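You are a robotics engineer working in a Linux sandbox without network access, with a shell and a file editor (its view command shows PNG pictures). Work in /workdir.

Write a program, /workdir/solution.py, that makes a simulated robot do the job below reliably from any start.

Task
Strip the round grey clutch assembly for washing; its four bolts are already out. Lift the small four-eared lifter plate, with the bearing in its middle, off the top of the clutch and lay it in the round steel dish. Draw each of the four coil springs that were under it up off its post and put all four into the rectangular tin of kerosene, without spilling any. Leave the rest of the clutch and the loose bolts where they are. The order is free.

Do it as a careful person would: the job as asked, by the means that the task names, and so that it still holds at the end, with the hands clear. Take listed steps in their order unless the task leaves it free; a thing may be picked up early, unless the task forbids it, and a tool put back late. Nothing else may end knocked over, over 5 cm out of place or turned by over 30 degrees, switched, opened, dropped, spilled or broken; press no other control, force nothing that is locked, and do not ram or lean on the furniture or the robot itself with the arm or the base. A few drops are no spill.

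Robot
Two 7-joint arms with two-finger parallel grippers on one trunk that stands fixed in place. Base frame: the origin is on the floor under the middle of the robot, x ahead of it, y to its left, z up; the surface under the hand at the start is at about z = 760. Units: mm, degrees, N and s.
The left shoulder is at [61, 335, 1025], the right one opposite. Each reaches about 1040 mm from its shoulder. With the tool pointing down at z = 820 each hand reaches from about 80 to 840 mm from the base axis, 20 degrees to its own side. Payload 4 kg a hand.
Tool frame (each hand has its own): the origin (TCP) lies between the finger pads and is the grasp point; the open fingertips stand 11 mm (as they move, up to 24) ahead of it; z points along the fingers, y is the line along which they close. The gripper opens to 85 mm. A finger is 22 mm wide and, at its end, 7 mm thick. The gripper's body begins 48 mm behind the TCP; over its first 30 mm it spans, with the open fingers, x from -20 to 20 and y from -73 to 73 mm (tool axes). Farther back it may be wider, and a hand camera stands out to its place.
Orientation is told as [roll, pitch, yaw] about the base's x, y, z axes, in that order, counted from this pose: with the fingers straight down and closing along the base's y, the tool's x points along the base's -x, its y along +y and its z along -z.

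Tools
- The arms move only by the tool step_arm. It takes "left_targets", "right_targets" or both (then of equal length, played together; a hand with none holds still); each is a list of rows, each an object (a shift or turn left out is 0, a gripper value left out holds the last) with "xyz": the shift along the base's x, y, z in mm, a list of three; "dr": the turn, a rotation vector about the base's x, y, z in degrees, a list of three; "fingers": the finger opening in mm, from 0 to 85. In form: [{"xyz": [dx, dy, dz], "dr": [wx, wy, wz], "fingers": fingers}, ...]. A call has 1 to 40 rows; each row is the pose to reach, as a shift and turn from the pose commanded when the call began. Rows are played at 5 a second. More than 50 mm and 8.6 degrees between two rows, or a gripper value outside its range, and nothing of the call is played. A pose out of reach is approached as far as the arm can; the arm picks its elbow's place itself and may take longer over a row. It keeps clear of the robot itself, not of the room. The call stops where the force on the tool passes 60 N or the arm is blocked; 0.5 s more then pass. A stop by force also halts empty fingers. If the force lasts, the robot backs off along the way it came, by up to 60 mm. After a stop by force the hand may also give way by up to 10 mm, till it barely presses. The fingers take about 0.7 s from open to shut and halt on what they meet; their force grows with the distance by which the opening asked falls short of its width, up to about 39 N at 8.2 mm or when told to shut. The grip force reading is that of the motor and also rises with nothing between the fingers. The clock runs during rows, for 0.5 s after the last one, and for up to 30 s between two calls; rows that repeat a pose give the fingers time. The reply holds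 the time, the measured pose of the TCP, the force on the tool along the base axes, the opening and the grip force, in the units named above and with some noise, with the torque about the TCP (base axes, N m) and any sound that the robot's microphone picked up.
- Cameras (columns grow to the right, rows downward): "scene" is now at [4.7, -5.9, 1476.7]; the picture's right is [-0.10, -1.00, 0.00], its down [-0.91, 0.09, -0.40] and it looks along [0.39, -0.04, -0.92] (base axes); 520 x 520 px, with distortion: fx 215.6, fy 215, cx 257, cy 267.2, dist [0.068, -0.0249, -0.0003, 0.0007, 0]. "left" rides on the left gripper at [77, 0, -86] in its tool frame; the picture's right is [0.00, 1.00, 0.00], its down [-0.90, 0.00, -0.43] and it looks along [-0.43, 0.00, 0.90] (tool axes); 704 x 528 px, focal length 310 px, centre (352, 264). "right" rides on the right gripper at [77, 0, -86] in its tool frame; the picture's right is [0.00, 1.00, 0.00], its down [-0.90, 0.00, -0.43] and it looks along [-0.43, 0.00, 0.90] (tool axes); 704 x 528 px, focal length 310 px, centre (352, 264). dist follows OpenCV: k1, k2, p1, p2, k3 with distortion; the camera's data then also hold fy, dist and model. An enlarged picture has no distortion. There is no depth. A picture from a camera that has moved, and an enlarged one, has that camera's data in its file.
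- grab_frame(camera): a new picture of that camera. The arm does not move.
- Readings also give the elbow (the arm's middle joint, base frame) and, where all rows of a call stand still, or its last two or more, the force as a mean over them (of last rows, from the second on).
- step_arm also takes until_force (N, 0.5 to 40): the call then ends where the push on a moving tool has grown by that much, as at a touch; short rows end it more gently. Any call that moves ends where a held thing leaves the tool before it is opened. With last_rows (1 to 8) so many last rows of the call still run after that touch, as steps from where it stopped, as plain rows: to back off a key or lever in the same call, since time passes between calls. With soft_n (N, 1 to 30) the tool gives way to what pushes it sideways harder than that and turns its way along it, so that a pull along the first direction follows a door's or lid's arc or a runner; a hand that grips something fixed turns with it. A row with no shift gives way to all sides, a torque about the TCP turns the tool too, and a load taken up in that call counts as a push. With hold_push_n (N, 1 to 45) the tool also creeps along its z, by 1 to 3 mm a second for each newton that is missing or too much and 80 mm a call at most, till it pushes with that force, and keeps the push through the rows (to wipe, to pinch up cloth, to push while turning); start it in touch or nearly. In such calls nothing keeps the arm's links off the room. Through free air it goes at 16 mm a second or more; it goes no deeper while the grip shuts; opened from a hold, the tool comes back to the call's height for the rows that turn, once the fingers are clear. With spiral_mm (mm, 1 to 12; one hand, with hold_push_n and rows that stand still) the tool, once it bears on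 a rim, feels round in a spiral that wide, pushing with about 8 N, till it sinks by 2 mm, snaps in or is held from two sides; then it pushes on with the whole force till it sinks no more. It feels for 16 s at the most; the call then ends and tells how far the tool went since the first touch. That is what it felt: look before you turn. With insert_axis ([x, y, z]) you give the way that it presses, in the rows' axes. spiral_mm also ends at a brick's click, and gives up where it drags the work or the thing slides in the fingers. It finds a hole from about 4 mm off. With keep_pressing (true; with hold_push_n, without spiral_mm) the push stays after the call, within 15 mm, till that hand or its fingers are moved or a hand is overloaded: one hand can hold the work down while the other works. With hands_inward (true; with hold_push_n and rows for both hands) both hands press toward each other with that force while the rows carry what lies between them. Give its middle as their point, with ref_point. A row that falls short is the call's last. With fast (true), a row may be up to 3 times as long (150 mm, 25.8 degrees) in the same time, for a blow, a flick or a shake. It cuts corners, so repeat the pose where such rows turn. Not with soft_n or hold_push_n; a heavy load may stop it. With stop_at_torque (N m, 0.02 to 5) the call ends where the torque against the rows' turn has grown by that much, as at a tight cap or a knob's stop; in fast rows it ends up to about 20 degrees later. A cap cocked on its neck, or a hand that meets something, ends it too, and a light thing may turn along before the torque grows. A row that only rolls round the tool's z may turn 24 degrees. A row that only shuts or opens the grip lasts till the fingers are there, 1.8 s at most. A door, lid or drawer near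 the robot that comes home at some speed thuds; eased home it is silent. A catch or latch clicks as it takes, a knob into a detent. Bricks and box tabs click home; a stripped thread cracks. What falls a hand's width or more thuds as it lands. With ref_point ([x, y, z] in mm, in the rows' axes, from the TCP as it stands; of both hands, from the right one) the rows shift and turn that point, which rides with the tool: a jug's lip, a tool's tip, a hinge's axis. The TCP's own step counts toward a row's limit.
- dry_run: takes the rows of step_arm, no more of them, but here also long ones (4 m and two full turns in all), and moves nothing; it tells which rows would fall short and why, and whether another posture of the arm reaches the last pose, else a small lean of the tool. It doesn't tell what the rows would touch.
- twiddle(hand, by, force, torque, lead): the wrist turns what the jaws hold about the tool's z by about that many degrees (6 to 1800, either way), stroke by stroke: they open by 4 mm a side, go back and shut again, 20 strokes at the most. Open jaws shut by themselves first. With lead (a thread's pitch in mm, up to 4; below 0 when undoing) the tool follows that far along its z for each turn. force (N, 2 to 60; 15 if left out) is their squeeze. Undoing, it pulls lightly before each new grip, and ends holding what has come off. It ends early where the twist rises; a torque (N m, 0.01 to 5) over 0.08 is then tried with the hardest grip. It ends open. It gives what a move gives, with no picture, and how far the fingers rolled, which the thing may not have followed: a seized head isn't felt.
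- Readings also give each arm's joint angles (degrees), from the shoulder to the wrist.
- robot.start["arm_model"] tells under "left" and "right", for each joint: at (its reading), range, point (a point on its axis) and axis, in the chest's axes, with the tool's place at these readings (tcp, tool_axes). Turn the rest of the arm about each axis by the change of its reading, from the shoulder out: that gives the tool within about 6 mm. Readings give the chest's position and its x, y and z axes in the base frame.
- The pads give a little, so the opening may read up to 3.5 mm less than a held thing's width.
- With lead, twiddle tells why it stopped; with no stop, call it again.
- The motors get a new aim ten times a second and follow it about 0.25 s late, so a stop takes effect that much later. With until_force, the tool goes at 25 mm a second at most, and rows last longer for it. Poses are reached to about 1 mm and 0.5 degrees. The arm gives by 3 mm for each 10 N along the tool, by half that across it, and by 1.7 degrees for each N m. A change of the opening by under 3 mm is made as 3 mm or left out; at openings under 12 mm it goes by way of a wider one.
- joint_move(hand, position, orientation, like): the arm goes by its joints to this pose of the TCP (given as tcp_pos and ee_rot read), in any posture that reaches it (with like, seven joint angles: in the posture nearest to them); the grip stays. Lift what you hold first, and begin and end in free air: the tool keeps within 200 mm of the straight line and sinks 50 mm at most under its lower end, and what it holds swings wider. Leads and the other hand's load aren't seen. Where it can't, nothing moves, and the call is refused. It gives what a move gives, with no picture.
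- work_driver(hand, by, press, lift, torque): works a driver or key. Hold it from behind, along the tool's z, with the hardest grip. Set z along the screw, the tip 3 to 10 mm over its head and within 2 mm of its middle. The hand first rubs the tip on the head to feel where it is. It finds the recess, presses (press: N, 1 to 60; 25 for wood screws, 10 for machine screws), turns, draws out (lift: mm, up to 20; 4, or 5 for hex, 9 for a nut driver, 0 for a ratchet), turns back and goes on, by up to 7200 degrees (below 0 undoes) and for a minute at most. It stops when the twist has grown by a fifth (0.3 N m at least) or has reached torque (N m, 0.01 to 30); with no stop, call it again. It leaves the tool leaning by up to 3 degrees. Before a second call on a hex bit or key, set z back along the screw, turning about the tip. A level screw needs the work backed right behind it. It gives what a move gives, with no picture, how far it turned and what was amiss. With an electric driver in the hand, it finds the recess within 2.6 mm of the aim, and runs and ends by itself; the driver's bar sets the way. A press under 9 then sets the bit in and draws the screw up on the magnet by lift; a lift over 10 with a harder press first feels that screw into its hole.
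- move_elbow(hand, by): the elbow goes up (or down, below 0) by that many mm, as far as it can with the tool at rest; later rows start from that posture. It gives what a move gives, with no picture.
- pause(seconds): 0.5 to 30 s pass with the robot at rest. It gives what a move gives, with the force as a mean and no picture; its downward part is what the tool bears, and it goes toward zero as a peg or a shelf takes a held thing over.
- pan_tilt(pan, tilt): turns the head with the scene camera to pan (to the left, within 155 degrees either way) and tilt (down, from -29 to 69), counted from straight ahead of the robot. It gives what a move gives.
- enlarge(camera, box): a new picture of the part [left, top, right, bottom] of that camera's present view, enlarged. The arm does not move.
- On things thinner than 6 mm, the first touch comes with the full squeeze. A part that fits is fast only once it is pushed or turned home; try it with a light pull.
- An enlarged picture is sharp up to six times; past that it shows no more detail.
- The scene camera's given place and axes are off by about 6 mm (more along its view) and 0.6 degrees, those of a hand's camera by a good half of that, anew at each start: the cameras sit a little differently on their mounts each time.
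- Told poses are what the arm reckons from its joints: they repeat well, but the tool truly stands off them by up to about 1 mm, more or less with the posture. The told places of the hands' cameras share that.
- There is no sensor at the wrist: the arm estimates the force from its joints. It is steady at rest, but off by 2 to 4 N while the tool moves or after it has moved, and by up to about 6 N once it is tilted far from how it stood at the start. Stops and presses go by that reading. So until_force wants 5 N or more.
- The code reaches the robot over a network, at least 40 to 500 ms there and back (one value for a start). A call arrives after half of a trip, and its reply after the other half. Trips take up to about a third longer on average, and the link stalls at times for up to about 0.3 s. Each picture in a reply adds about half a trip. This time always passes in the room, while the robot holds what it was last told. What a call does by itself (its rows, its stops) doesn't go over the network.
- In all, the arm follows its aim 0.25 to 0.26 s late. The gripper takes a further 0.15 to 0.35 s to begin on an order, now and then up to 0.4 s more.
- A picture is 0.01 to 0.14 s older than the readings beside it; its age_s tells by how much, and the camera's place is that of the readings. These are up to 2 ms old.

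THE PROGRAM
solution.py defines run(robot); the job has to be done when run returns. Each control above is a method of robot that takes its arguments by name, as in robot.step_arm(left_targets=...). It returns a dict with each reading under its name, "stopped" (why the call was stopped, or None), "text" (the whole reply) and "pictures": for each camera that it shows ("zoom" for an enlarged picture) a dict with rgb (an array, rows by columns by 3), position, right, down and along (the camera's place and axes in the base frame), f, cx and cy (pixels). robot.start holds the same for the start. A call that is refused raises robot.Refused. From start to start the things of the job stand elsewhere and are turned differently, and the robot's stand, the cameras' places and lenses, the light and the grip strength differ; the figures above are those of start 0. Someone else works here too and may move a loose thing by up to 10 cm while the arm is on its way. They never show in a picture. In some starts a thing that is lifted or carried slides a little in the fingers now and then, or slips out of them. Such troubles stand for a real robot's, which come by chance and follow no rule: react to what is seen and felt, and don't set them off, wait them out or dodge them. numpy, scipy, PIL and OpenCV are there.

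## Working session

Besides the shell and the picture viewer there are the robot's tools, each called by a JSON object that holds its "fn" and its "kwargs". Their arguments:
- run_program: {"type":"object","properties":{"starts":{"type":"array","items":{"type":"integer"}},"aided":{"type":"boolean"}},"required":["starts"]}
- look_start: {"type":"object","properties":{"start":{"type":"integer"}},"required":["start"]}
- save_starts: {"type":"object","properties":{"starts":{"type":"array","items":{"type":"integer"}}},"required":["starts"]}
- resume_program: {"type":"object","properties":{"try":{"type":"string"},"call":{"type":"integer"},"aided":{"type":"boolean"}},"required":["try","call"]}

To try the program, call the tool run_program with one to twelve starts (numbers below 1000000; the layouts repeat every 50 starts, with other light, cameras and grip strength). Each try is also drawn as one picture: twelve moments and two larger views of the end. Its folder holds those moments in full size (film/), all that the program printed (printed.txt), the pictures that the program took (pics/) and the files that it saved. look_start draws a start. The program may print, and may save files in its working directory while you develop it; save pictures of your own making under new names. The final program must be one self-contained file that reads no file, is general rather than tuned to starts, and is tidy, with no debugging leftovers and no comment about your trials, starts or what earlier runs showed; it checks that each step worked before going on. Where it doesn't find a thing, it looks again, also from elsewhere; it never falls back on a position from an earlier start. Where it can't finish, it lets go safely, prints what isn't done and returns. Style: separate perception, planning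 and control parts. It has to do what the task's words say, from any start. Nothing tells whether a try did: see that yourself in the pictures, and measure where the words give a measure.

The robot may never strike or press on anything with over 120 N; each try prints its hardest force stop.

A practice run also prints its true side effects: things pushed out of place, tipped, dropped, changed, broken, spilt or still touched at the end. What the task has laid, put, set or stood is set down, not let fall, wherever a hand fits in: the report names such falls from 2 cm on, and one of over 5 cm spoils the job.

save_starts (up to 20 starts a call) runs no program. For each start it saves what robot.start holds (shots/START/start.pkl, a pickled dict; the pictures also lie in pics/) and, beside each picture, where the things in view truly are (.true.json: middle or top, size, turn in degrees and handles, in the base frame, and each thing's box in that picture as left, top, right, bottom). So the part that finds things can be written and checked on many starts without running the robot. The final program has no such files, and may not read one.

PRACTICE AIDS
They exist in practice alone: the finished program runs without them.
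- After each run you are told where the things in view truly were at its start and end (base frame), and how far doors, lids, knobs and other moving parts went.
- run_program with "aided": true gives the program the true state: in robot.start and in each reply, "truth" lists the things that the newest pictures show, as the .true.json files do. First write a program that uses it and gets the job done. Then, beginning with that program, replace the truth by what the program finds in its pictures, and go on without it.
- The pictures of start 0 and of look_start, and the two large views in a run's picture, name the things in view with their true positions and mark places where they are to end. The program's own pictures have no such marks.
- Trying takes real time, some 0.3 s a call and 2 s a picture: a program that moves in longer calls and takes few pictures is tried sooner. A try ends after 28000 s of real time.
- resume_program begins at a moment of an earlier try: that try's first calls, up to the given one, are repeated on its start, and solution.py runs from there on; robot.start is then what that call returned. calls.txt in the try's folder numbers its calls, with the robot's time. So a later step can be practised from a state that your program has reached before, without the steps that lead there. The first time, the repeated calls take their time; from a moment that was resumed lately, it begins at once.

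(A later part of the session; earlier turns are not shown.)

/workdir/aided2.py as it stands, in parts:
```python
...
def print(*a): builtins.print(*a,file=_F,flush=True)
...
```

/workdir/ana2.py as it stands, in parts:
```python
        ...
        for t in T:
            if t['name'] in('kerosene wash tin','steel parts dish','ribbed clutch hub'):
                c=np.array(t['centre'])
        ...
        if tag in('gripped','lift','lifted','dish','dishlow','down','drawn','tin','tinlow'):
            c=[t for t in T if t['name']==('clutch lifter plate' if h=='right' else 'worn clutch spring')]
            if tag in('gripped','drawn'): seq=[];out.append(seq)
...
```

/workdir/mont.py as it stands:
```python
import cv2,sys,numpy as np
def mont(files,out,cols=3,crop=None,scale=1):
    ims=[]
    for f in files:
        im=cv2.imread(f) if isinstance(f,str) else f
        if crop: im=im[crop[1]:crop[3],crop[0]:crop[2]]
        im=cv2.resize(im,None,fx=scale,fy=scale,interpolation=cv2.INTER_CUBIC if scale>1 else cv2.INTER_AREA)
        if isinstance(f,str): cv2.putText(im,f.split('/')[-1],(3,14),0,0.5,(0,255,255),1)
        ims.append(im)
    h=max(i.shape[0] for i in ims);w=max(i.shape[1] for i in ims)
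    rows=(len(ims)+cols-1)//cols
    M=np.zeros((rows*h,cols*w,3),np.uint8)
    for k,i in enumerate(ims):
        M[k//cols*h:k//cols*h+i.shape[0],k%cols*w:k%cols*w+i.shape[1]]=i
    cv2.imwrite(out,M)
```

View /workdir/runs/005_start8/film.png

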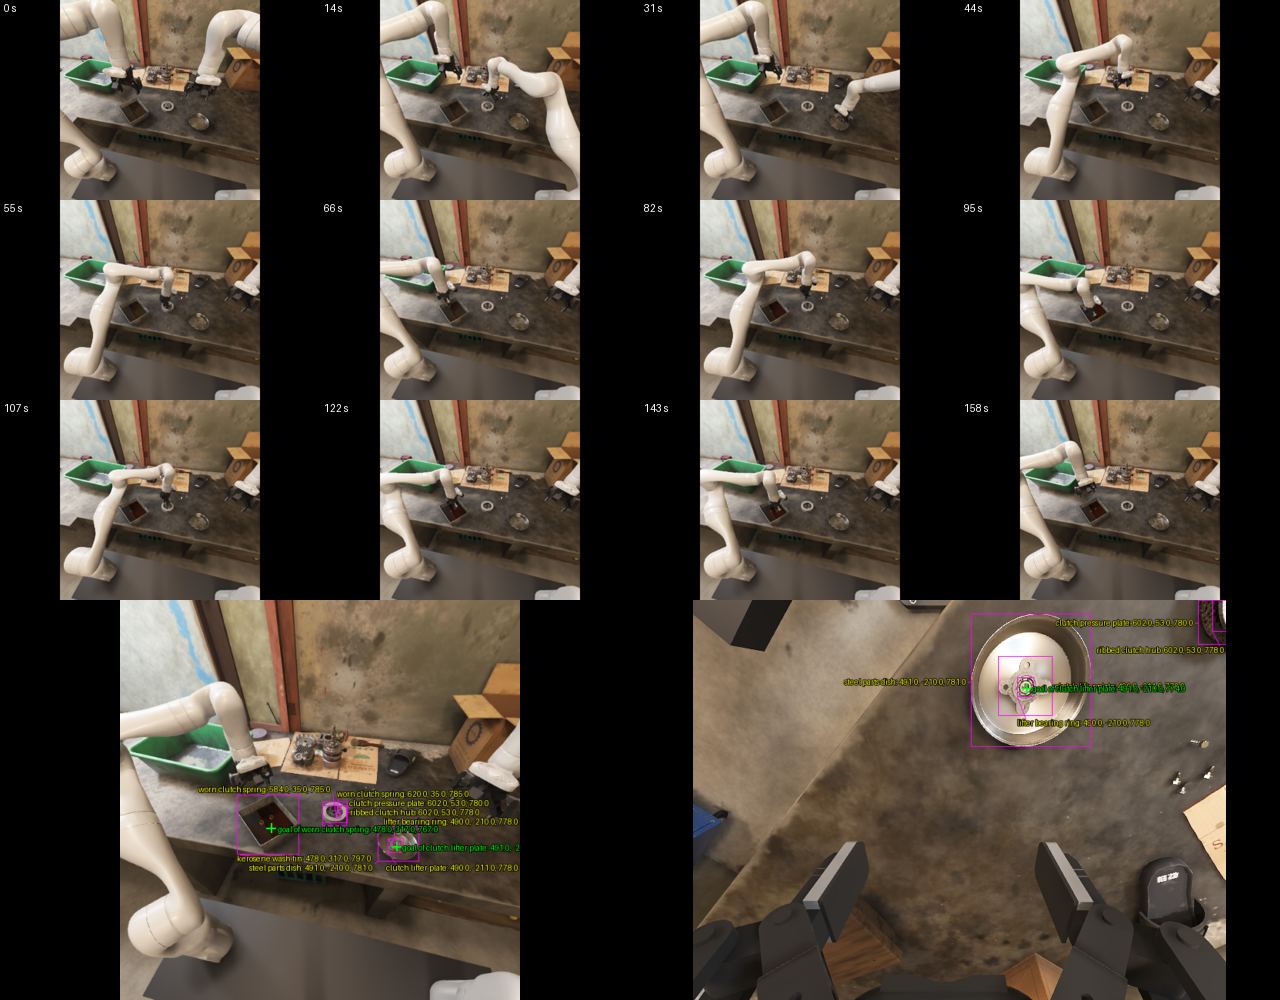

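```bash
cd /workdir; python3 - <<'E'
import pickle,numpy as np,glob
for s in range(20):
    d=pickle.load(open(f'shots/{s}/start.pkl','rb'))
    p=d['pictures']
    print(s,np.round(d['left_joint angles']).astype(int).tolist(),np.round(d['right_joint angles']).astype(int).tolist(),p['left']['f'],p['right']['f'],p['scene']['f'],p['left']['cx'],p['left']['cy'],list(p['left'].keys())[7:],p['scene']['rgb'].shape)
for f in sorted(glob.glob('runs/005_*/log.pkl')):
    L=pickle.load(open(f,'rb'))
    for h in('left','right'):
        J=np.array([o[h+'_joint angles'] for t,hh,o,p in L if hh==h and t!='survey'])
        print(f[9:16],h[0],J.min(0).round().astype(int),J.max(0).round().astype(int),end=' ')
    print()
E
```

```text
0 [5, 18, -29, 84, 9, 80, 145] [-40, 31, -78, 84, 30, 89, 144] 310.3 310.3 215.6 352.0 264.0 ['age_s', 'rgb'] (520, 520, 3)
1 [-9, 20, -49, 85, 15, 82, 140] [-43, 21, -84, 84, 21, 94, 140] 310.3 310.3 215.2 352.0 264.0 ['age_s', 'rgb'] (520, 520, 3)
2 [-3, 11, -29, 86, 5, 84, 154] [3, 18, -34, 77, 10, 88, 144] 310.3 310.3 228.4 352.0 264.0 ['age_s', 'rgb'] (520, 520, 3)
3 [-2, 14, -32, 81, 7, 87, 150] [-3, 14, -34, 75, 8, 94, 150] 310.3 310.3 218.2 352.0 264.0 ['age_s', 'rgb'] (520, 520, 3)
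4 [-10, 20, -31, 83, 10, 80, 159] [16, 20, -21, 69, 7, 92, 144] 310.3 310.3 251.2 352.0 264.0 ['age_s', 'rgb'] (520, 520, 3)
5 [-25, 30, -61, 82, 26, 83, 144] [-6, 19, -42, 87, 13, 79, 143] 310.3 310.3 235.1 352.0 264.0 ['age_s', 'rgb'] (520, 520, 3)
6 [2, 19, -36, 74, 11, 90, 143] [-42, 32, -84, 82, 32, 94, 142] 310.3 310.3 235.7 352.0 264.0 ['age_s', 'rgb'] (520, 520, 3)
7 [2, 17, -30, 88, 9, 77, 147] [-15, 18, -53, 82, 14, 87, 143] 310.3 310.3 217.7 352.0 264.0 ['age_s', 'rgb'] (520, 520, 3)
8 [125, -29, 76, 91, 28, 96, 132] [14, 20, -24, 74, 8, 87, 143] 310.3 310.3 261.2 352.0 264.0 ['age_s', 'rgb'] (520, 520, 3)
9 [4, 16, -29, 75, 8, 91, 147] [-18, 18, -57, 80, 15, 90, 143] 310.3 310.3 217.1 352.0 264.0 ['age_s', 'rgb'] (520, 520, 3)
10 [-9, 13, -40, 78, 9, 92, 150] [32, 8, -4, 80, 1, 93, 144] 310.3 310.3 231.0 352.0 264.0 ['age_s', 'rgb'] (520, 520, 3)
11 [132, -45, 90, 81, 46, 96, 144] [-1, 15, -35, 75, 9, 93, 148] 310.3 310.3 259.4 352.0 264.0 ['age_s', 'rgb'] (520, 520, 3)
12 [37, 9, 0, 79, 0, 92, 143] [-16, 13, -45, 88, 9, 83, 150] 310.3 310.3 222.7 352.0 264.0 ['age_s', 'rgb'] (520, 520, 3)
13 [-28, 24, -75, 83, 23, 91, 135] [-10, 18, -46, 87, 13, 80, 143] 310.3 310.3 263.5 352.0 264.0 ['age_s', 'rgb'] (520, 520, 3)
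14 [-11, 13, -40, 88, 9, 82, 150] [-36, 25, -84, 85, 25, 92, 134] 310.3 310.3 232.6 352.0 264.0 ['age_s', 'rgb'] (520, 520, 3)
15 [6, 18, -31, 74, 9, 91, 144] [-33, 29, -70, 82, 28, 87, 145] 310.3 310.3 245.2 352.0 264.0 ['age_s', 'rgb'] (520, 520, 3)
16 [-26, 20, -47, 86, 15, 80, 158] [-18, 18, -55, 83, 14, 87, 143] 310.3 310.3 218.1 352.0 264.0 ['age_s', 'rgb'] (520, 520, 3)
17 [-6, 19, -46, 76, 13, 90, 142] [-1, 20, -40, 81, 13, 84, 141] 310.3 310.3 219.3 352.0 264.0 ['age_s', 'rgb'] (520, 520, 3)
18 [17, 22, -22, 76, 8, 84, 142] [-36, 23, -81, 82, 22, 93, 138] 310.3 310.3 245.5 352.0 264.0 ['age_s', 'rgb'] (520, 520, 3)
19 [-4, 16, -37, 85, 9, 83, 147] [0, 17, -36, 72, 10, 95, 146] 310.3 310.3 218.1 352.0 264.0 ['age_s', 'rgb'] (520, 520, 3)
start10 l [-19  38 -26  27   2  65  15] [ 26  62  -3  73  21  95 135] start10 r [ -8  60   8  20 -20  71  21] [ 40  69  24  46  -7  93 146] 
start11 l [118 -73  72  65  47  71 -32] [176 -46 117 112  75 100  90] start11 r [  4  39 -24  47   0  47   8] [ 38  56   0  89  20  85 105] 
start12 l [ -6  34 -11  20 -15  63  13] [ 38  70  17  79   9  92 132] start12 r [-27  52 -28  26   7  62  17] [ 21  61  -8  65  25  96 142] 
start13 l [-18  27 -45  47  10  56   4] [ 21  58 -19  96  38  89 108] start13 r [ -6  53 -26  21   8  71   6] [ 31  76  -9  57  24  96 132] 
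start14 l [ -2  38 -26  40   1  64   9] [ 31  58  -2  75  20  89 118] start14 r [-16  53 -52  20  29  71  -4] [ 15  74 -35  64  49  94 132] 
start15 l [-13  17 -30  19   1  48   9] [ 34  70  -1 109  21  93 115] start15 r [-14  55 -46  20  25  73   7] [ 14  74 -30  58  43  98 133] 
start16 l [-22  24 -32  48   3  52  12] [ 26  55  -6  99  23  85 123] start16 r [-18  53 -34  27  14  64   3] [ 28  64 -16  62  31  96 130] 
start2/ l [-15  30 -23  20  -4  57  14] [ 31  68   6  89  17  97 129] start2/ r [ -9  52 -22  18   2  59  15] [ 28  64  -2  68  19  98 127] 
start6/ l [ -6  17 -29  47  -2  48   4] [ 39  56   2 109  20  85 108] start6/ r [-57  38 -66  61  27  44  -4] [ 10  58 -34 118  55  85 113] 
start7/ l [  1  22 -19  55  -7  52  11] [ 39  52   8 100  13  81 114] start7/ r [-17  24 -40  55   8  30   6] [ 28  54 -10 121  32  83 103] 
start8/ l [126 -79  72  54  54  82 -23] [176 -56 108 113  79 101  89] start8/ r [  1  30 -16  26  -6  36  14] [ 38  61   7 106  12  95 116] 
start9/ l [-10  24 -23  28  -5  53   8] [ 37  64   7  98  17  94 121] start9/ r [-31  27 -43  47  10  33  12] [ 20  57 -13 119  35  86 115] 
```

```bash
cd /workdir; cat > dev.py <<'E'
import pickle,numpy as np,cv2,glob
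from mont import mont
def pic(p): return next(iter(p['pictures'].values()))
def proj(c,P):
    d=np.asarray(P)-c['position'];z=d@c['along']
    return np.stack([c['cx']+c['f']*(d@c['right'])/z,c['cy']+c['f']*(d@c['down'])/z],-1)
def rect(c,ctr,z,half,res):
    g=np.arange(-half,half+1e-6,res);X,Y=np.meshgrid(ctr[0]+g,ctr[1]-g)
    uv=proj(c,np.stack([X,Y,np.full_like(X,z)],-1)).astype(np.float32)
    return cv2.remap(c['rgb'][...,::-1].copy(),uv[...,0]-.5,uv[...,1]-.5,cv2.INTER_CUBIC)
def grid(im,half,res,step=10):
    im=im.copy()
    for v in np.arange(-(half//step)*step,half+1,step):
        k=int(round((v+half)/res))
        cv2.line(im,(k,0),(k,8 if v%50 else 20),(0,255,255),1);cv2.line(im,(0,k),(8 if v%50 else 20,k),(0,255,255),1)
    return im
def T(p,name): 
    t=[t for t in p['truth'] if t['name']==name]
    return t[0] if t else None
def load(f): return pickle.load(open(f+'/log.pkl','rb'))
E
python3 - <<'E'
from dev import *
L=load('runs/005_start2')
print([(i,l[0]) for i,l in enumerate(L)])
idx=[0,1,9,10,12,18,22,23,36,37]
mont([pic(L[i][3])['rgb'][...,::-1].copy() for i in idx[:9]],'m1.png',3,None,0.75)
E
```

```text
[(0, 'survey'), (1, 'survey'), (2, 'cal'), (3, 'cal'), (4, 'cal'), (5, 'hover'), (6, 'gripped'), (7, 'lift'), (8, 'lifted'), (9, 'dish'), (10, 'dishlow'), (11, 'down'), (12, 'released'), (13, 'cal'), (14, 'cal'), (15, 'cal'), (16, 'hover'), (17, 'drawn'), (18, 'tin'), (19, 'tinlow'), (20, 'released'), (21, 'hover'), (22, 'drawn'), (23, 'tin'), (24, 'tinlow'), (25, 'released'), (26, 'hover'), (27, 'drawn'), (28, 'tin'), (29, 'tinlow'), (30, 'released'), (31, 'hover'), (32, 'drawn'), (33, 'tin'), (34, 'tinlow'), (35, 'released'), (36, 'endclutch'), (37, 'endtin')]
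```

View /workdir/m1.png

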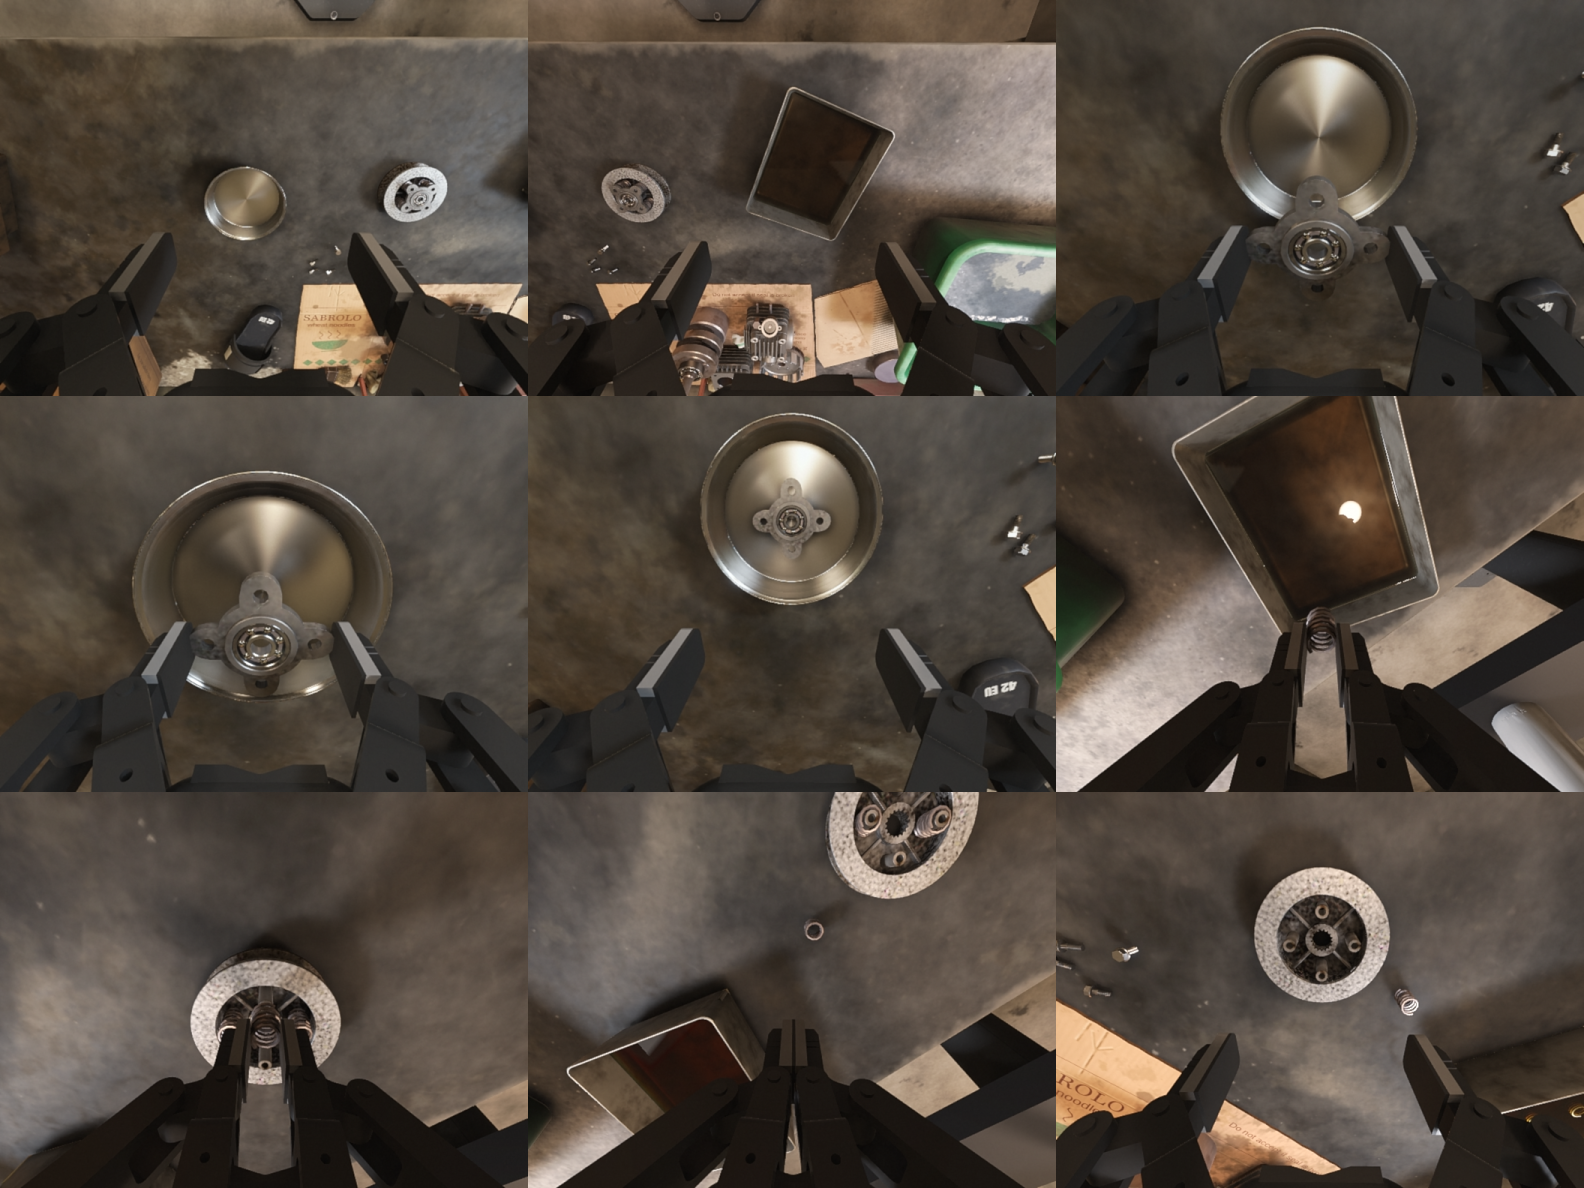

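```bash
cd /workdir; cat > t1.py <<'E'
from dev import *
from scipy.optimize import least_squares
from scipy.spatial.transform import Rotation as Rot
from scipy.ndimage import map_coordinates
def projc(c,P,m):
    A=np.array([c['right'],c['down'],c['along']])
    q=Rot.from_rotvec(m[3:],degrees=True).apply((P-c['position'])@A.T-m[:3])
    return np.stack([c['cx']+c['f']*q[:,0]/q[:,2],c['cy']+c['f']*q[:,1]/q[:,2]],-1)
a=np.linspace(0,2*np.pi,90,endpoint=False);U=np.c_[np.cos(a),np.sin(a),0*a]
def edges(c,uv,n,r):
    g=cv2.GaussianBlur(np.log(c['rgb'].mean(2).astype(np.float32)+20),(0,0),0.8)
    s=np.arange(-r,r+.01,.5);Q=uv[:,None]+s[None,:,None]*n[:,None]
    v=map_coordinates(g,[Q[...,1]-.5,Q[...,0]-.5],order=1)
    d=-np.gradient(v,axis=1);k=np.clip(d.argmax(1),1,len(s)-2);i=np.arange(len(k))
    off=np.clip((d[i,k-1]-d[i,k+1])/(2*(d[i,k-1]-2*d[i,k]+d[i,k+1])-1e-9),-1,1)
    return uv+(s[k]+.5*off)[:,None]*n
def fit(cs,c0,free):
    x=np.r_[c0,np.zeros(6),55.7,37]
    for r in(14,7,3):
        M=[]
        for c in cs:
            for j,sg in((9,1),(10,-1)):
                uv=projc(c,x[:3]+U*x[j],x[3:9]);t=np.roll(uv,-1,0)-np.roll(uv,1,0);n=np.c_[t[:,1],-t[:,0]];n/=np.linalg.norm(n,axis=1)[:,None]
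                if ((uv-uv.mean(0))*n).sum()*sg<0:n=-n
                M.append((c,j,edges(c,uv,n,r),n))
        def res(x):
            o=[((projc(c,x[:3]+U*x[j],x[3:9])-e)*n).sum(1) for c,j,e,n in M]
            o=np.concatenate(o);o=np.sign(o)*np.sqrt(.25*np.log1p(o**2/.25))
            return np.r_[o*.5,x[3:6]/3,x[6:9]/.35,(x[2]-791)/(.1 if free else 30),(x[9:]-[55.7,37])/(5 if free else .01)]
        s=least_squares(res,x);x=s.x
    return x,np.median(np.abs(s.fun[:-9]*2))
if __name__=='__main__':
  np.set_printoptions(precision=2,suppress=True,linewidth=200)
  for f in sorted(glob.glob('runs/005_*'))[:7]:
    L=load(f)
    for h in('right','left'):
        v=[l for l in L if l[0]=='cal' and l[1]==h];c0=np.array(T(v[-1][3],'ribbed clutch hub')['centre']);c0[2]=791
        x,e=fit([pic(l[3]) for l in v],c0,True)
        print(f[9:],h,x[:3]-c0,x[3:],round(e,2))
E
python3 t1.py
```

```text
start10 right [-0.44 -0.87 -0.  ] [-1.72  0.19 -4.32 -0.38  0.06 -0.1  55.9  37.15] 0.19
start10 left [-0.12  0.72 -0.  ] [-0.93  2.24 -2.55 -0.32  0.03  0.01 55.86 37.39] 0.16
start11 right [-1.05 -0.9  -0.  ] [-3.72  0.82 -2.27 -0.07  0.06 -0.05 55.92 37.31] 0.17
start11 left [ 0.04 -0.07 -0.  ] [-1.47  3.94  0.36 -0.   -0.05 -0.09 56.08 37.39] 0.16
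start12 right [-0.59  0.09  0.  ] [ 2.15  4.84  2.7   0.13 -0.08  0.   55.84 37.34] 0.16
start12 left [-0.18 -0.09  0.  ] [-1.38  0.28  0.03  0.1  -0.1  -0.19 55.75 37.11] 0.21
start13 right [-0.85  0.33  0.  ] [-2.23 -5.64 -1.26 -0.3   0.09  0.02 56.3  37.4 ] 0.22
start13 left [0.11 0.87 0.  ] [ 0.58 -1.7   0.19 -0.3  -0.25 -0.19 56.24 37.42] 0.17
start14 right [-0.95 -0.36 -0.01] [-2.4   2.81 -6.48 -0.03  0.11  0.05 55.29 36.75] 0.26
start14 left [-0.2  -0.65 -0.  ] [-1.5  -1.59 -1.7   0.31 -0.11 -0.14 55.98 37.03] 0.24
start15 right [-0.95  0.05 -0.  ] [ 0.49 -1.6  -0.81  0.25 -0.3  -0.26 55.22 36.97] 0.21
start15 left [ 0.23 -0.53 -0.  ] [-2.13  1.89 -1.89  0.06  0.31  0.21 56.03 37.22] 0.18
start16 right [-0.4  -1.15 -0.  ] [-4.57  3.85 -1.46 -0.24 -0.17 -0.26 56.1  37.37] 0.2
start16 left [-0.27  0.37  0.  ] [ 2.44  0.18  0.9   0.14 -0.11 -0.04 55.99 37.4 ] 0.16
```

```bash
cd /workdir; cat > t2.py <<'E'
from t1 import *
def rectc(c,m,ctr,z,half,res):
    g=np.arange(-half,half+1e-6,res);X,Y=np.meshgrid(ctr[0]+g,ctr[1]-g)
    uv=projc(c,np.stack([X,Y,np.full_like(X,z)],-1).reshape(-1,3),m).reshape(X.shape+(2,)).astype(np.float32)
    return grid(cv2.remap(c['rgb'][...,::-1].copy(),uv[...,0]-.5,uv[...,1]-.5,cv2.INTER_CUBIC),half,res)
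L=load('runs/005_start2');m={};C={}
for h in('right','left'):
    v=[l for l in L if l[0]=='cal' and l[1]==h];c0=np.array(T(v[-1][3],'ribbed clutch hub')['centre']);c0[2]=791
    x,e=fit([pic(l[3]) for l in v],c0,True);m[h]=x[3:9];C[h]=x[:3]
def circ(im,c,r,half,res,col=(0,255,0)):
    for a in np.linspace(0,6.28,int(r*2)+12):
        cv2.circle(im,(int(round((c[0]+r*np.cos(a)+half)/res)),int(round((half-c[1]-r*np.sin(a))/res))),1,col,-1)
ims=[]
for i in(4,3):
    im=rectc(pic(L[i][3]),m['right'],C['right'],804,40,.16)
    for sx in(-1,1):
        for sy in(-1,1): circ(im,(18.4*sx,18.4*sy),9.5,40,.16);circ(im,(18.4*sx,18.4*sy),3.2,40,.16)
    circ(im,(0,0),22,40,.16)
    ims.append(im)
im=rectc(pic(L[15][3]),m['left'],C['left'],800,40,.16)
for sx in(-1,1):
    for sy in(-1,1): circ(im,(18.4*sx,18.4*sy),8.5,40,.16);circ(im,(18.4*sx,18.4*sy),5,40,.16)
ims.append(im)
d=T(L[12][3],'steel parts dish')['centre']
im=rectc(pic(L[12][3]),m['right'],d,802,80,.32);circ(im,(0,0),73,80,.32);ims.append(im)
im=rectc(pic(L[12][3]),m['right'],d,774,80,.32);circ(im,(0,0),55,80,.32);ims.append(im)
t=T(L[37][3],'kerosene wash tin')
im=rectc(pic(L[37][3]),m['left'],t['centre'],835,140,.56)
R=Rot.from_euler('z',t['yaw'],degrees=True)
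P=R.apply([[105,85,0],[-105,85,0],[-105,-85,0],[105,-85,0]])
cv2.polylines(im,[np.c_[(P[:,0]+140)/.56,(140-P[:,1])/.56].round().astype(np.int32)],True,(0,255,0),1)
ims.append(im)
mont(ims,'m1.png',3)
E
python3 t2.py
```

```text
(no output)
```

View /workdir/m1.png

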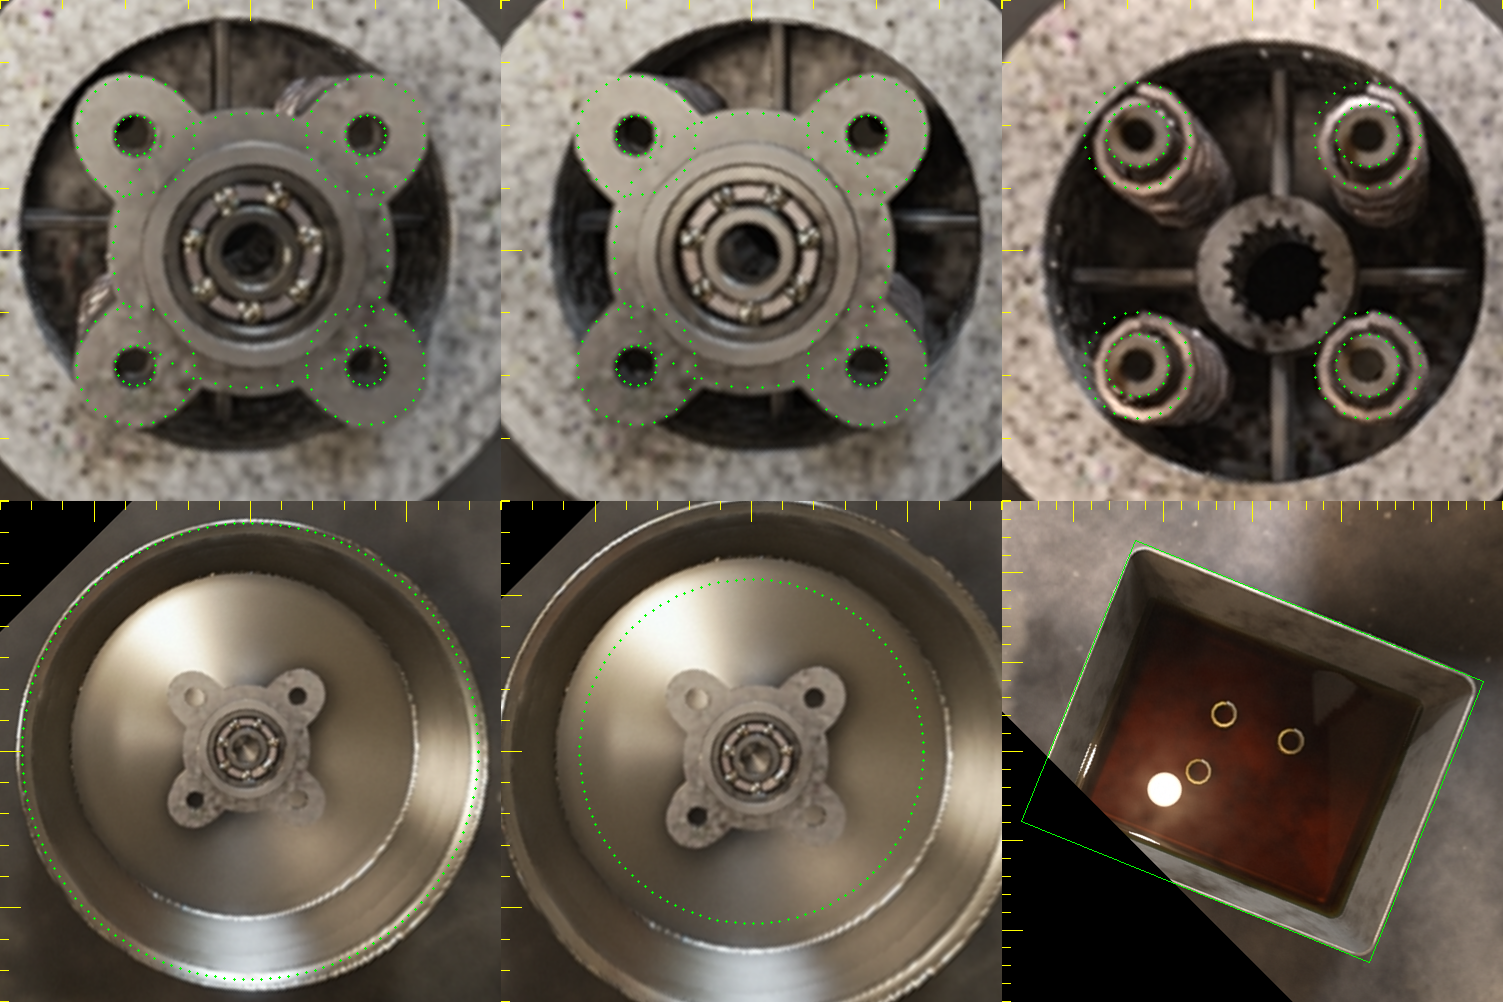

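```bash
mkdir -p /workdir/src; cd /workdir; cat > src/a_head.py <<'E'
"""Strip a clutch: the lifter plate goes into the steel dish, the four springs into the tin.

Units are mm, degrees and N; places are in the robot's base frame.
"""
import math
from collections import namedtuple

import cv2
import numpy as np
from scipy.ndimage import map_coordinates
from scipy.optimize import least_squares, minimize
from scipy.spatial.transform import Rotation

# ======================================================================================
# The parts. Heights count from the bench.
# ======================================================================================

NOMINAL_BENCH = 760.0

RING_TOP, RING_OUTER, RING_INNER = 31.0, 56.0, 37.4      # the bright top ring of the hub
POST_TOP, POST_CIRCLE, POST_RADIUS, POST_BORE = 40.0, 26.0, 5.0, 2.6
EAR_RADIUS, EAR_BORE, PLATE_DISC, PLATE_THICKNESS = 9.7, 3.2, 22.5, 4.0
PLATE_SPAN = 2 * (POST_CIRCLE + EAR_RADIUS)
SPRING_COUNT, SPRING_LENGTH, SPRING_RADIUS, COIL_RADIUS = 4, 28.0, 8.5, 7.4
SPRING_SEAT = 11.0
DISH_TOP, DISH_RADIUS, DISH_FLOOR, DISH_FLOOR_RADIUS = 42.0, 74.5, 14.0, 62.5
TIN_TOP, TIN_FLOOR, TIN_HALF = 75.0, 4.0, np.array([103.5, 83.5])

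UP = np.array([0.0, 0.0, 1.0])


def heading(angle):
    """The level unit vector that points at this angle from the base's x."""
    return np.array([math.cos(math.radians(angle)), math.sin(math.radians(angle)), 0.0])


def bearing(vector):
    return math.degrees(math.atan2(vector[1], vector[0]))


def at_height(point, z):
    return np.array([point[0], point[1], z], float)


def level_distance(a, b):
    return math.hypot(a[0] - b[0], a[1] - b[1])


def nearest_equivalent(angle, period, wanted):
    """Of the angles a whole number of periods from this one, the nearest to the wanted."""
    return angle + period * round((wanted - angle) / period)


E
cat > src/b_perception.py <<'E'
# ======================================================================================
# Perception
# ======================================================================================

# A shape is a set of level edge curves; a curve is rows of x, y and the angle of the normal.
Shape = namedtuple("Shape", "name layers period radius")
Sighting = namedtuple("Sighting", "place yaw score")


def circle(radius, centre=(0.0, 0.0), step=1.0):
    a = np.linspace(0, 2 * np.pi, max(12, int(2 * np.pi * radius / step)), endpoint=False)
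    return np.c_[centre[0] + radius * np.cos(a), centre[1] + radius * np.sin(a), a]


def rectangle(half, corner=8.0):
    sides = []
    for sign in (-1, 1):
        x = np.arange(corner - half[0], half[0] - corner)
        y = np.arange(corner - half[1], half[1] - corner)
        sides.append(np.c_[x, np.full_like(x, sign * half[1]), np.full_like(x, np.pi / 2)])
        sides.append(np.c_[np.full_like(y, sign * half[0]), y, np.zeros_like(y)])
    return np.vstack(sides)


def post_offsets(yaw=0.0):
    return [POST_CIRCLE * heading(yaw + 90 * k) for k in range(4)]


def plate_outline():
    ears = np.array(post_offsets())[:, :2]
    disc = circle(PLATE_DISC)
    curves = [disc[np.linalg.norm(disc[:, None, :2] - ears, axis=2).min(1) > EAR_RADIUS + 1]]
    for ear in ears:
        rim = circle(EAR_RADIUS, ear)
        curves.append(rim[np.linalg.norm(rim[:, :2], axis=1) > PLATE_DISC + 1])
        curves.append(circle(EAR_BORE, ear))
    return np.vstack(curves)


CLUTCH = Shape("clutch", [(RING_TOP, np.vstack([circle(RING_OUTER), circle(RING_INNER)]))],
               0, RING_OUTER)
DISH = Shape("dish", [(DISH_TOP, circle(DISH_RADIUS)),
                      (DISH_FLOOR, circle(DISH_FLOOR_RADIUS, step=1.5))], 0, DISH_RADIUS)
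TIN = Shape("tin", [(TIN_TOP, rectangle(TIN_HALF))], 180, float(np.hypot(*TIN_HALF)))
PLATE = Shape("lifter plate", [(PLATE_THICKNESS, plate_outline()),
                               (PLATE_THICKNESS + 3, np.vstack([circle(r, step=3)
                                                                for r in (5, 14)]))],
              90, PLATE_SPAN / 2)
POSTS = Shape("posts", [(POST_TOP, np.vstack([circle(r, p, 0.7) for p in post_offsets()
                                              for r in (POST_BORE, POST_RADIUS)]))],
              90, POST_CIRCLE + POST_RADIUS)


class View:
    """A picture with its camera.

    mount corrects the told camera by a shift and a turn in the camera's own axes.
    opening is that of the fingers in a hand camera's picture; load is (centre, radius)
    of what they hold.
    """

    def __init__(self, picture, mount=np.zeros(6), opening=None, load=None):
        self.picture, self.opening, self.load = picture, opening, load
        self.shade = np.log(picture["rgb"].astype(np.float32).mean(2) + 12.0)
        self.set_mount(mount)

    def set_mount(self, mount):
        p = self.picture
        told = np.array([p["right"], p["down"], p["along"]], float)
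        self.origin = np.asarray(p["position"], float) + mount[:3] @ told
        self.axes = Rotation.from_rotvec(mount[3:], degrees=True).as_matrix() @ told

    def rays(self, points):
        """The points' directions as (right, down) per unit of depth."""
        local = (np.asarray(points) - self.origin) @ self.axes.T
        return local[..., :2] / np.maximum(local[..., 2:], 1e-3)

    def pixels(self, points):
        """Columns and rows, counted from the middle of the first pixel."""
        p, xy = self.picture, self.rays(points)
        if p.get("dist") is not None:
            k1, k2, p1, p2, k3 = p["dist"]
            x, y = xy[..., 0], xy[..., 1]
            r2 = np.minimum(x * x + y * y, 3.0)
            k = 1 + r2 * (k1 + r2 * (k2 + r2 * k3))
            xy = np.stack([x * k + 2 * p1 * x * y + p2 * (r2 + 2 * x * x),
                           y * k + p1 * (r2 + 2 * y * y) + 2 * p2 * x * y], -1)
        return xy * [p["f"], p.get("fy", p["f"])] + [p["cx"] - 0.5, p["cy"] - 0.5]

    def shows(self, points):
        """Which points lie in the picture and not behind the hand or its load."""
        uv, (rows, columns) = self.pixels(points), self.shade.shape
        shown = np.all((uv > 2) & (uv < [columns - 3, rows - 3]), axis=-1)
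        if self.opening is None:
            return shown
        xy = self.rays(points)
        side, down = np.abs(xy[..., 0]), xy[..., 1]
        finger = self.opening / 230
        ahead = down < 0.07 + 0.06 * finger + 0.45 * np.maximum(0, side - finger - 0.14)
        between = (side < finger - 0.05) & (down < 0.55)
        shown &= ahead | between
        if self.load is not None:
            centre, radius = self.load
            spread = radius / np.linalg.norm(centre - self.origin)
            shown &= np.linalg.norm(xy - self.rays(centre), axis=-1) > 1.25 * spread
        return shown

    def footprint(self, point):
        """The size of a pixel at this point."""
        return float(np.linalg.norm(point - self.origin)) / self.picture["f"]

    def top_view(self, centre, cells, cell):
        """The level plane through centre as seen from above (x along the columns), and
        which of its cells are shown."""
        line = (np.arange(cells) - (cells - 1) / 2) * cell
        grid = np.stack(np.broadcast_arrays(line[None], line[:, None], 0.0), -1) + centre
        uv = self.pixels(grid).astype(np.float32)
        shade = self.shade
        thinning = cell / self.footprint(centre)
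        if thinning > 1.3:
            shade = cv2.GaussianBlur(shade, (0, 0), 0.45 * thinning)
        flat = cv2.remap(shade, uv, None, cv2.INTER_CUBIC, borderMode=cv2.BORDER_REPLICATE)
        return flat, self.shows(grid)


def edge_field(shade, blur=0.9, faint=0.02):
    """Edge directions as doubled-angle vectors: of length 1 on a clear edge, whichever
    side is the brighter, and of length 0 on a plain surface."""
    smooth = cv2.GaussianBlur(shade, (0, 0), blur)
    gx = cv2.Sobel(smooth, cv2.CV_32F, 1, 0, scale=0.125)
    gy = cv2.Sobel(smooth, cv2.CV_32F, 0, 1, scale=0.125)
    strength = gx * gx + gy * gy + faint ** 2
    return np.dstack([(gx * gx - gy * gy) / strength, 2 * gx * gy / strength])


def stencil(curve, yaw, half, cell):
    """The curve, turned by yaw, drawn as doubled-angle vectors and as point counts."""
    turn = math.radians(yaw)
    xy = (curve[:, 0] + 1j * curve[:, 1]) * np.exp(1j * turn) / cell + half * (1 + 1j)
    angle = 2 * (curve[:, 2] + turn)
    values = np.c_[np.cos(angle), np.sin(angle), np.ones(len(curve))]
    drawn = np.zeros((2 * half + 1, 2 * half + 1, 3), np.float32)
    column, row = np.floor(xy.real).astype(int), np.floor(xy.imag).astype(int)
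    for dc, dr in ((0, 0), (0, 1), (1, 0), (1, 1)):
        share = (1 - np.abs(xy.real - column - dc)) * (1 - np.abs(xy.imag - row - dr))
        np.add.at(drawn, (row + dr, column + dc), values * share[:, None])
    return np.ascontiguousarray(drawn[..., :2]), np.ascontiguousarray(drawn[..., 2])


def scan(view, shape, around, reach, cell, yaws):
    """The best match of a shape that stands at around's height within reach of it.
    The score is the share of the shape's edges that the picture bears out."""
    half, steps = int(shape.radius / cell) + 2, int(math.ceil(reach / cell))
    cells = 2 * (half + steps) + 1
    detail = int(np.clip(round(cell / view.footprint(around)), 1, 3))
    planes = []
    for height, _ in shape.layers:
        flat, shown = view.top_view(around + height * UP, cells * detail, cell / detail)
        coarseness = max(1.0, view.footprint(around) * detail / cell)
        shown = shown.astype(np.float32)
        field = edge_field(flat, 0.8 * coarseness, 0.02 / coarseness) * shown[..., None]
        planes.append([cv2.resize(m, (cells, cells), interpolation=cv2.INTER_AREA)
                       for m in (field, shown)])
    points = sum(len(curve) for _, curve in shape.layers)
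    best = Sighting(around, 0.0, -1.0)
    for yaw in yaws:
        agreed = visible = 0
        for (_, curve), (field, shown) in zip(shape.layers, planes):
            normals, counts = stencil(curve, yaw, half, cell)
            agreed = agreed + cv2.matchTemplate(field, normals, cv2.TM_CCORR)
            visible = visible + cv2.matchTemplate(shown, counts, cv2.TM_CCORR)
        scores = agreed / np.maximum(visible, 0.6 * points)
        row, column = np.unravel_index(np.argmax(scores), scores.shape)
        if scores[row, column] > best.score:
            shift = np.array([column - steps, row - steps, 0]) * cell
            best = Sighting(around + shift, float(yaw), float(scores[row, column]))
    return best


def locate(view, shape, around, reach):
    """Scan for a shape, first coarsely and at every turn, then finely."""
    cell = shape.radius / 40
    step = math.degrees(1.5 * cell / shape.radius)
    yaws = np.arange(0, shape.period, step) if shape.period else [0.0]
    rough = scan(view, shape, around, reach, cell, yaws)
    yaws = rough.yaw + np.linspace(-step, step, 7) if shape.period else [0.0]
    return scan(view, shape, rough.place, 1.5 * cell, cell / 2.5, yaws)


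def ring_edges(view, centre, radius, sign, reach):
    """Where the picture shows this edge of the ring, sought within reach along the radii.
    sign is 1 if the bright side is the inner one. Gives directions, pixels and normals."""
    a = np.linspace(0, 2 * np.pi, 90, endpoint=False)
    out = np.c_[np.cos(a), np.sin(a), np.zeros_like(a)]
    out = out[view.shows(centre + (radius + reach) * out) & view.shows(centre + radius * out)]
    offsets = np.arange(-reach, reach, view.footprint(centre) / 2)
    uv = view.pixels(centre + out[:, None] * (radius + offsets)[:, None])
    smooth = cv2.GaussianBlur(view.shade, (0, 0), 0.8)
    shades = map_coordinates(smooth, [uv[..., 1], uv[..., 0]], order=1)
    peak = np.argmax(-sign * np.gradient(shades, axis=1), axis=1)
    along = view.pixels(centre + radius * out + np.cross(UP, out)) \
        - view.pixels(centre + radius * out)
    normals = along[:, ::-1] * [1, -1] / np.linalg.norm(along, axis=1, keepdims=True)
    return out, uv[np.arange(len(out)), peak], normals


def fit_ring(views, place, mount, height_doubt, mount_doubt=1.0):
    """Fit the clutch's foot point and the camera's mount to the hub's ring in these views.
    Gives both and the median misfit in pixels."""
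    start = np.r_[place, mount]
    doubt = np.r_[1e3, 1e3, height_doubt, np.array([3, 3, 4, 0.35, 0.35, 0.35]) * mount_doubt]

    def misfits(state, edges):
        for view in views:
            view.set_mount(state[3:])
        centre = state[:3] + RING_TOP * UP
        return np.concatenate([((view.pixels(centre + radius * out) - uv) * normals).sum(1)
                               for view, radius, (out, uv, normals) in edges])

    def cost(state, edges, scale):
        error = misfits(state, edges)
        tempered = np.sign(error) * np.sqrt(np.log1p((error / scale) ** 2))
        return np.r_[0.25 * tempered, (state - start) / doubt]

    state = start
    for reach, scale in ((10, 4.0), (5, 1.5), (2, 0.5)):
        for view in views:
            view.set_mount(state[3:])
        edges = [(view, radius, ring_edges(view, state[:3] + RING_TOP * UP, radius, sign, reach))
                 for view in views for radius, sign in ((RING_OUTER, 1), (RING_INNER, -1))]
        state = least_squares(cost, state, args=(edges, scale)).x
    error = np.abs(misfits(state, edges))
    return state[:3], state[3:], float(np.median(error)) if len(error) > 60 else math.inf


E
cat src/a_head.py src/b_perception.py > P.py
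cat > t3.py <<'E'
from dev import load,pic,T,glob,pickle,np
from P import *
import time,sys,json
def tr(L,name):
    for l in L:
        t=T(l[3],name)
        if t: return t
from multiprocessing import Pool
def one(f):
    L=load(f);s=f[9:]+' '
    for sh,name in((CLUTCH,'ribbed clutch hub'),(DISH,'steel parts dish'),(TIN,'kerosene wash tin')):
        t=tr(L,name);s+=' | '+sh.name
        vs=[View(pic(l[3]),opening=l[2][l[1]+'_opening']) for l in L[:2]]
        vs.append(View(pickle.load(open('shots/'+f.split('start')[1]+'/start.pkl','rb'))['pictures']['scene']))
        for v in vs:
            t0=time.time()
            r=locate(v,sh,np.array([600,0,760.]),600)
            s+=f' {r.score:.2f}/{level_distance(r.place,t["centre"]):3.0f}'
    return s+f' {time.time()-t0:.1f}s'
if __name__=='__main__':
    cv2.setNumThreads(1)
    for s in Pool(2).imap(one,sorted(glob.glob('runs/005_*')+[f'runs/004_start{i}' for i in(0,1,3,4,5)])): print(s)
E
python3 t3.py
```

```text
start0  | clutch 0.90/  1 0.92/  8 0.91/ 10 | dish 0.79/  3 0.38/440 0.59/ 14 | tin 0.53/548 0.97/  4 0.81/ 12 0.7s
start1  | clutch 0.89/  2 0.87/  4 0.90/  7 | dish 0.78/  6 0.32/757 0.56/  3 | tin 0.63/139 0.90/  3 0.61/625 0.7s
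start3  | clutch 0.90/  6 0.92/  3 0.91/  1 | dish 0.82/  6 0.43/367 0.59/  8 | tin 0.45/532 0.92/  2 0.72/  3 0.7s
start4  | clutch 0.90/  4 0.91/  4 0.95/  8 | dish 0.78/  5 0.38/311 0.59/  6 | tin 0.49/459 0.96/  4 0.84/ 12 0.7s
start5  | clutch 0.91/  9 0.89/  3 0.92/ 23 | dish 0.95/  7 0.58/  7 0.56/ 19 | tin 0.54/568 0.97/  0 0.81/ 22 0.7s
start10  | clutch 0.90/  1 0.91/  3 0.92/ 13 | dish 0.80/  3 0.37/467 0.48/645 | tin 0.46/612 0.95/  2 0.73/ 44 0.7s
start11  | clutch 0.90/  2 0.92/  3 0.94/  4 | dish 0.92/  3 0.74/  7 0.68/  4 | tin 0.49/572 0.98/  5 0.90/  8 0.7s
start12  | clutch 0.89/  6 0.92/  3 0.94/ 11 | dish 0.79/  9 0.34/435 0.53/592 | tin 0.54/526 0.95/  4 0.64/486 0.7s
start13  | clutch 0.86/ 11 0.87/  6 0.94/  7 | dish 0.76/ 13 0.43/398 0.51/410 | tin 0.46/431 0.97/  6 0.90/  9 0.7s
start14  | clutch 0.91/  3 0.89/  2 0.93/  8 | dish 0.74/  8 0.37/386 0.57/ 18 | tin 0.67/ 45 0.98/  3 0.73/  8 0.7s
start15  | clutch 0.90/  4 0.92/ 11 0.92/  7 | dish 0.75/  4 0.37/337 0.53/ 17 | tin 0.54/600 0.93/  5 0.81/ 10 0.7s
start16  | clutch 0.89/  4 0.91/  3 0.92/  6 | dish 0.85/  5 0.37/420 0.59/  8 | tin 0.43/531 0.97/  5 0.81/  8 0.7s
start2  | clutch 0.84/  4 0.92/  4 0.92/ 10 | dish 0.77/  4 0.38/306 0.53/ 18 | tin 0.48/463 0.95/  3 0.67/ 13 0.7s
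start6  | clutch 0.92/  5 0.92/  7 0.94/  7 | dish 0.85/  4 0.36/370 0.57/  9 | tin 0.68/517 0.96/  5 0.88/ 14 0.8s
start7  | clutch 0.87/  5 0.86/  5 0.94/  9 | dish 0.80/  4 0.40/260 0.65/ 12 | tin 0.59/452 0.92/  4 0.79/ 14 0.7s
start8  | clutch 0.87/  2 0.92/  6 0.91/ 11 | dish 0.81/  5 0.36/506 0.65/  5 | tin 0.35/649 0.96/  4 0.92/ 11 0.7s
start9  | clutch 0.92/  2 0.88/  3 0.91/ 13 | dish 0.85/  1 0.36/304 0.66/ 16 | tin 0.63/545 0.90/  2 0.80/ 12 0.7s
```

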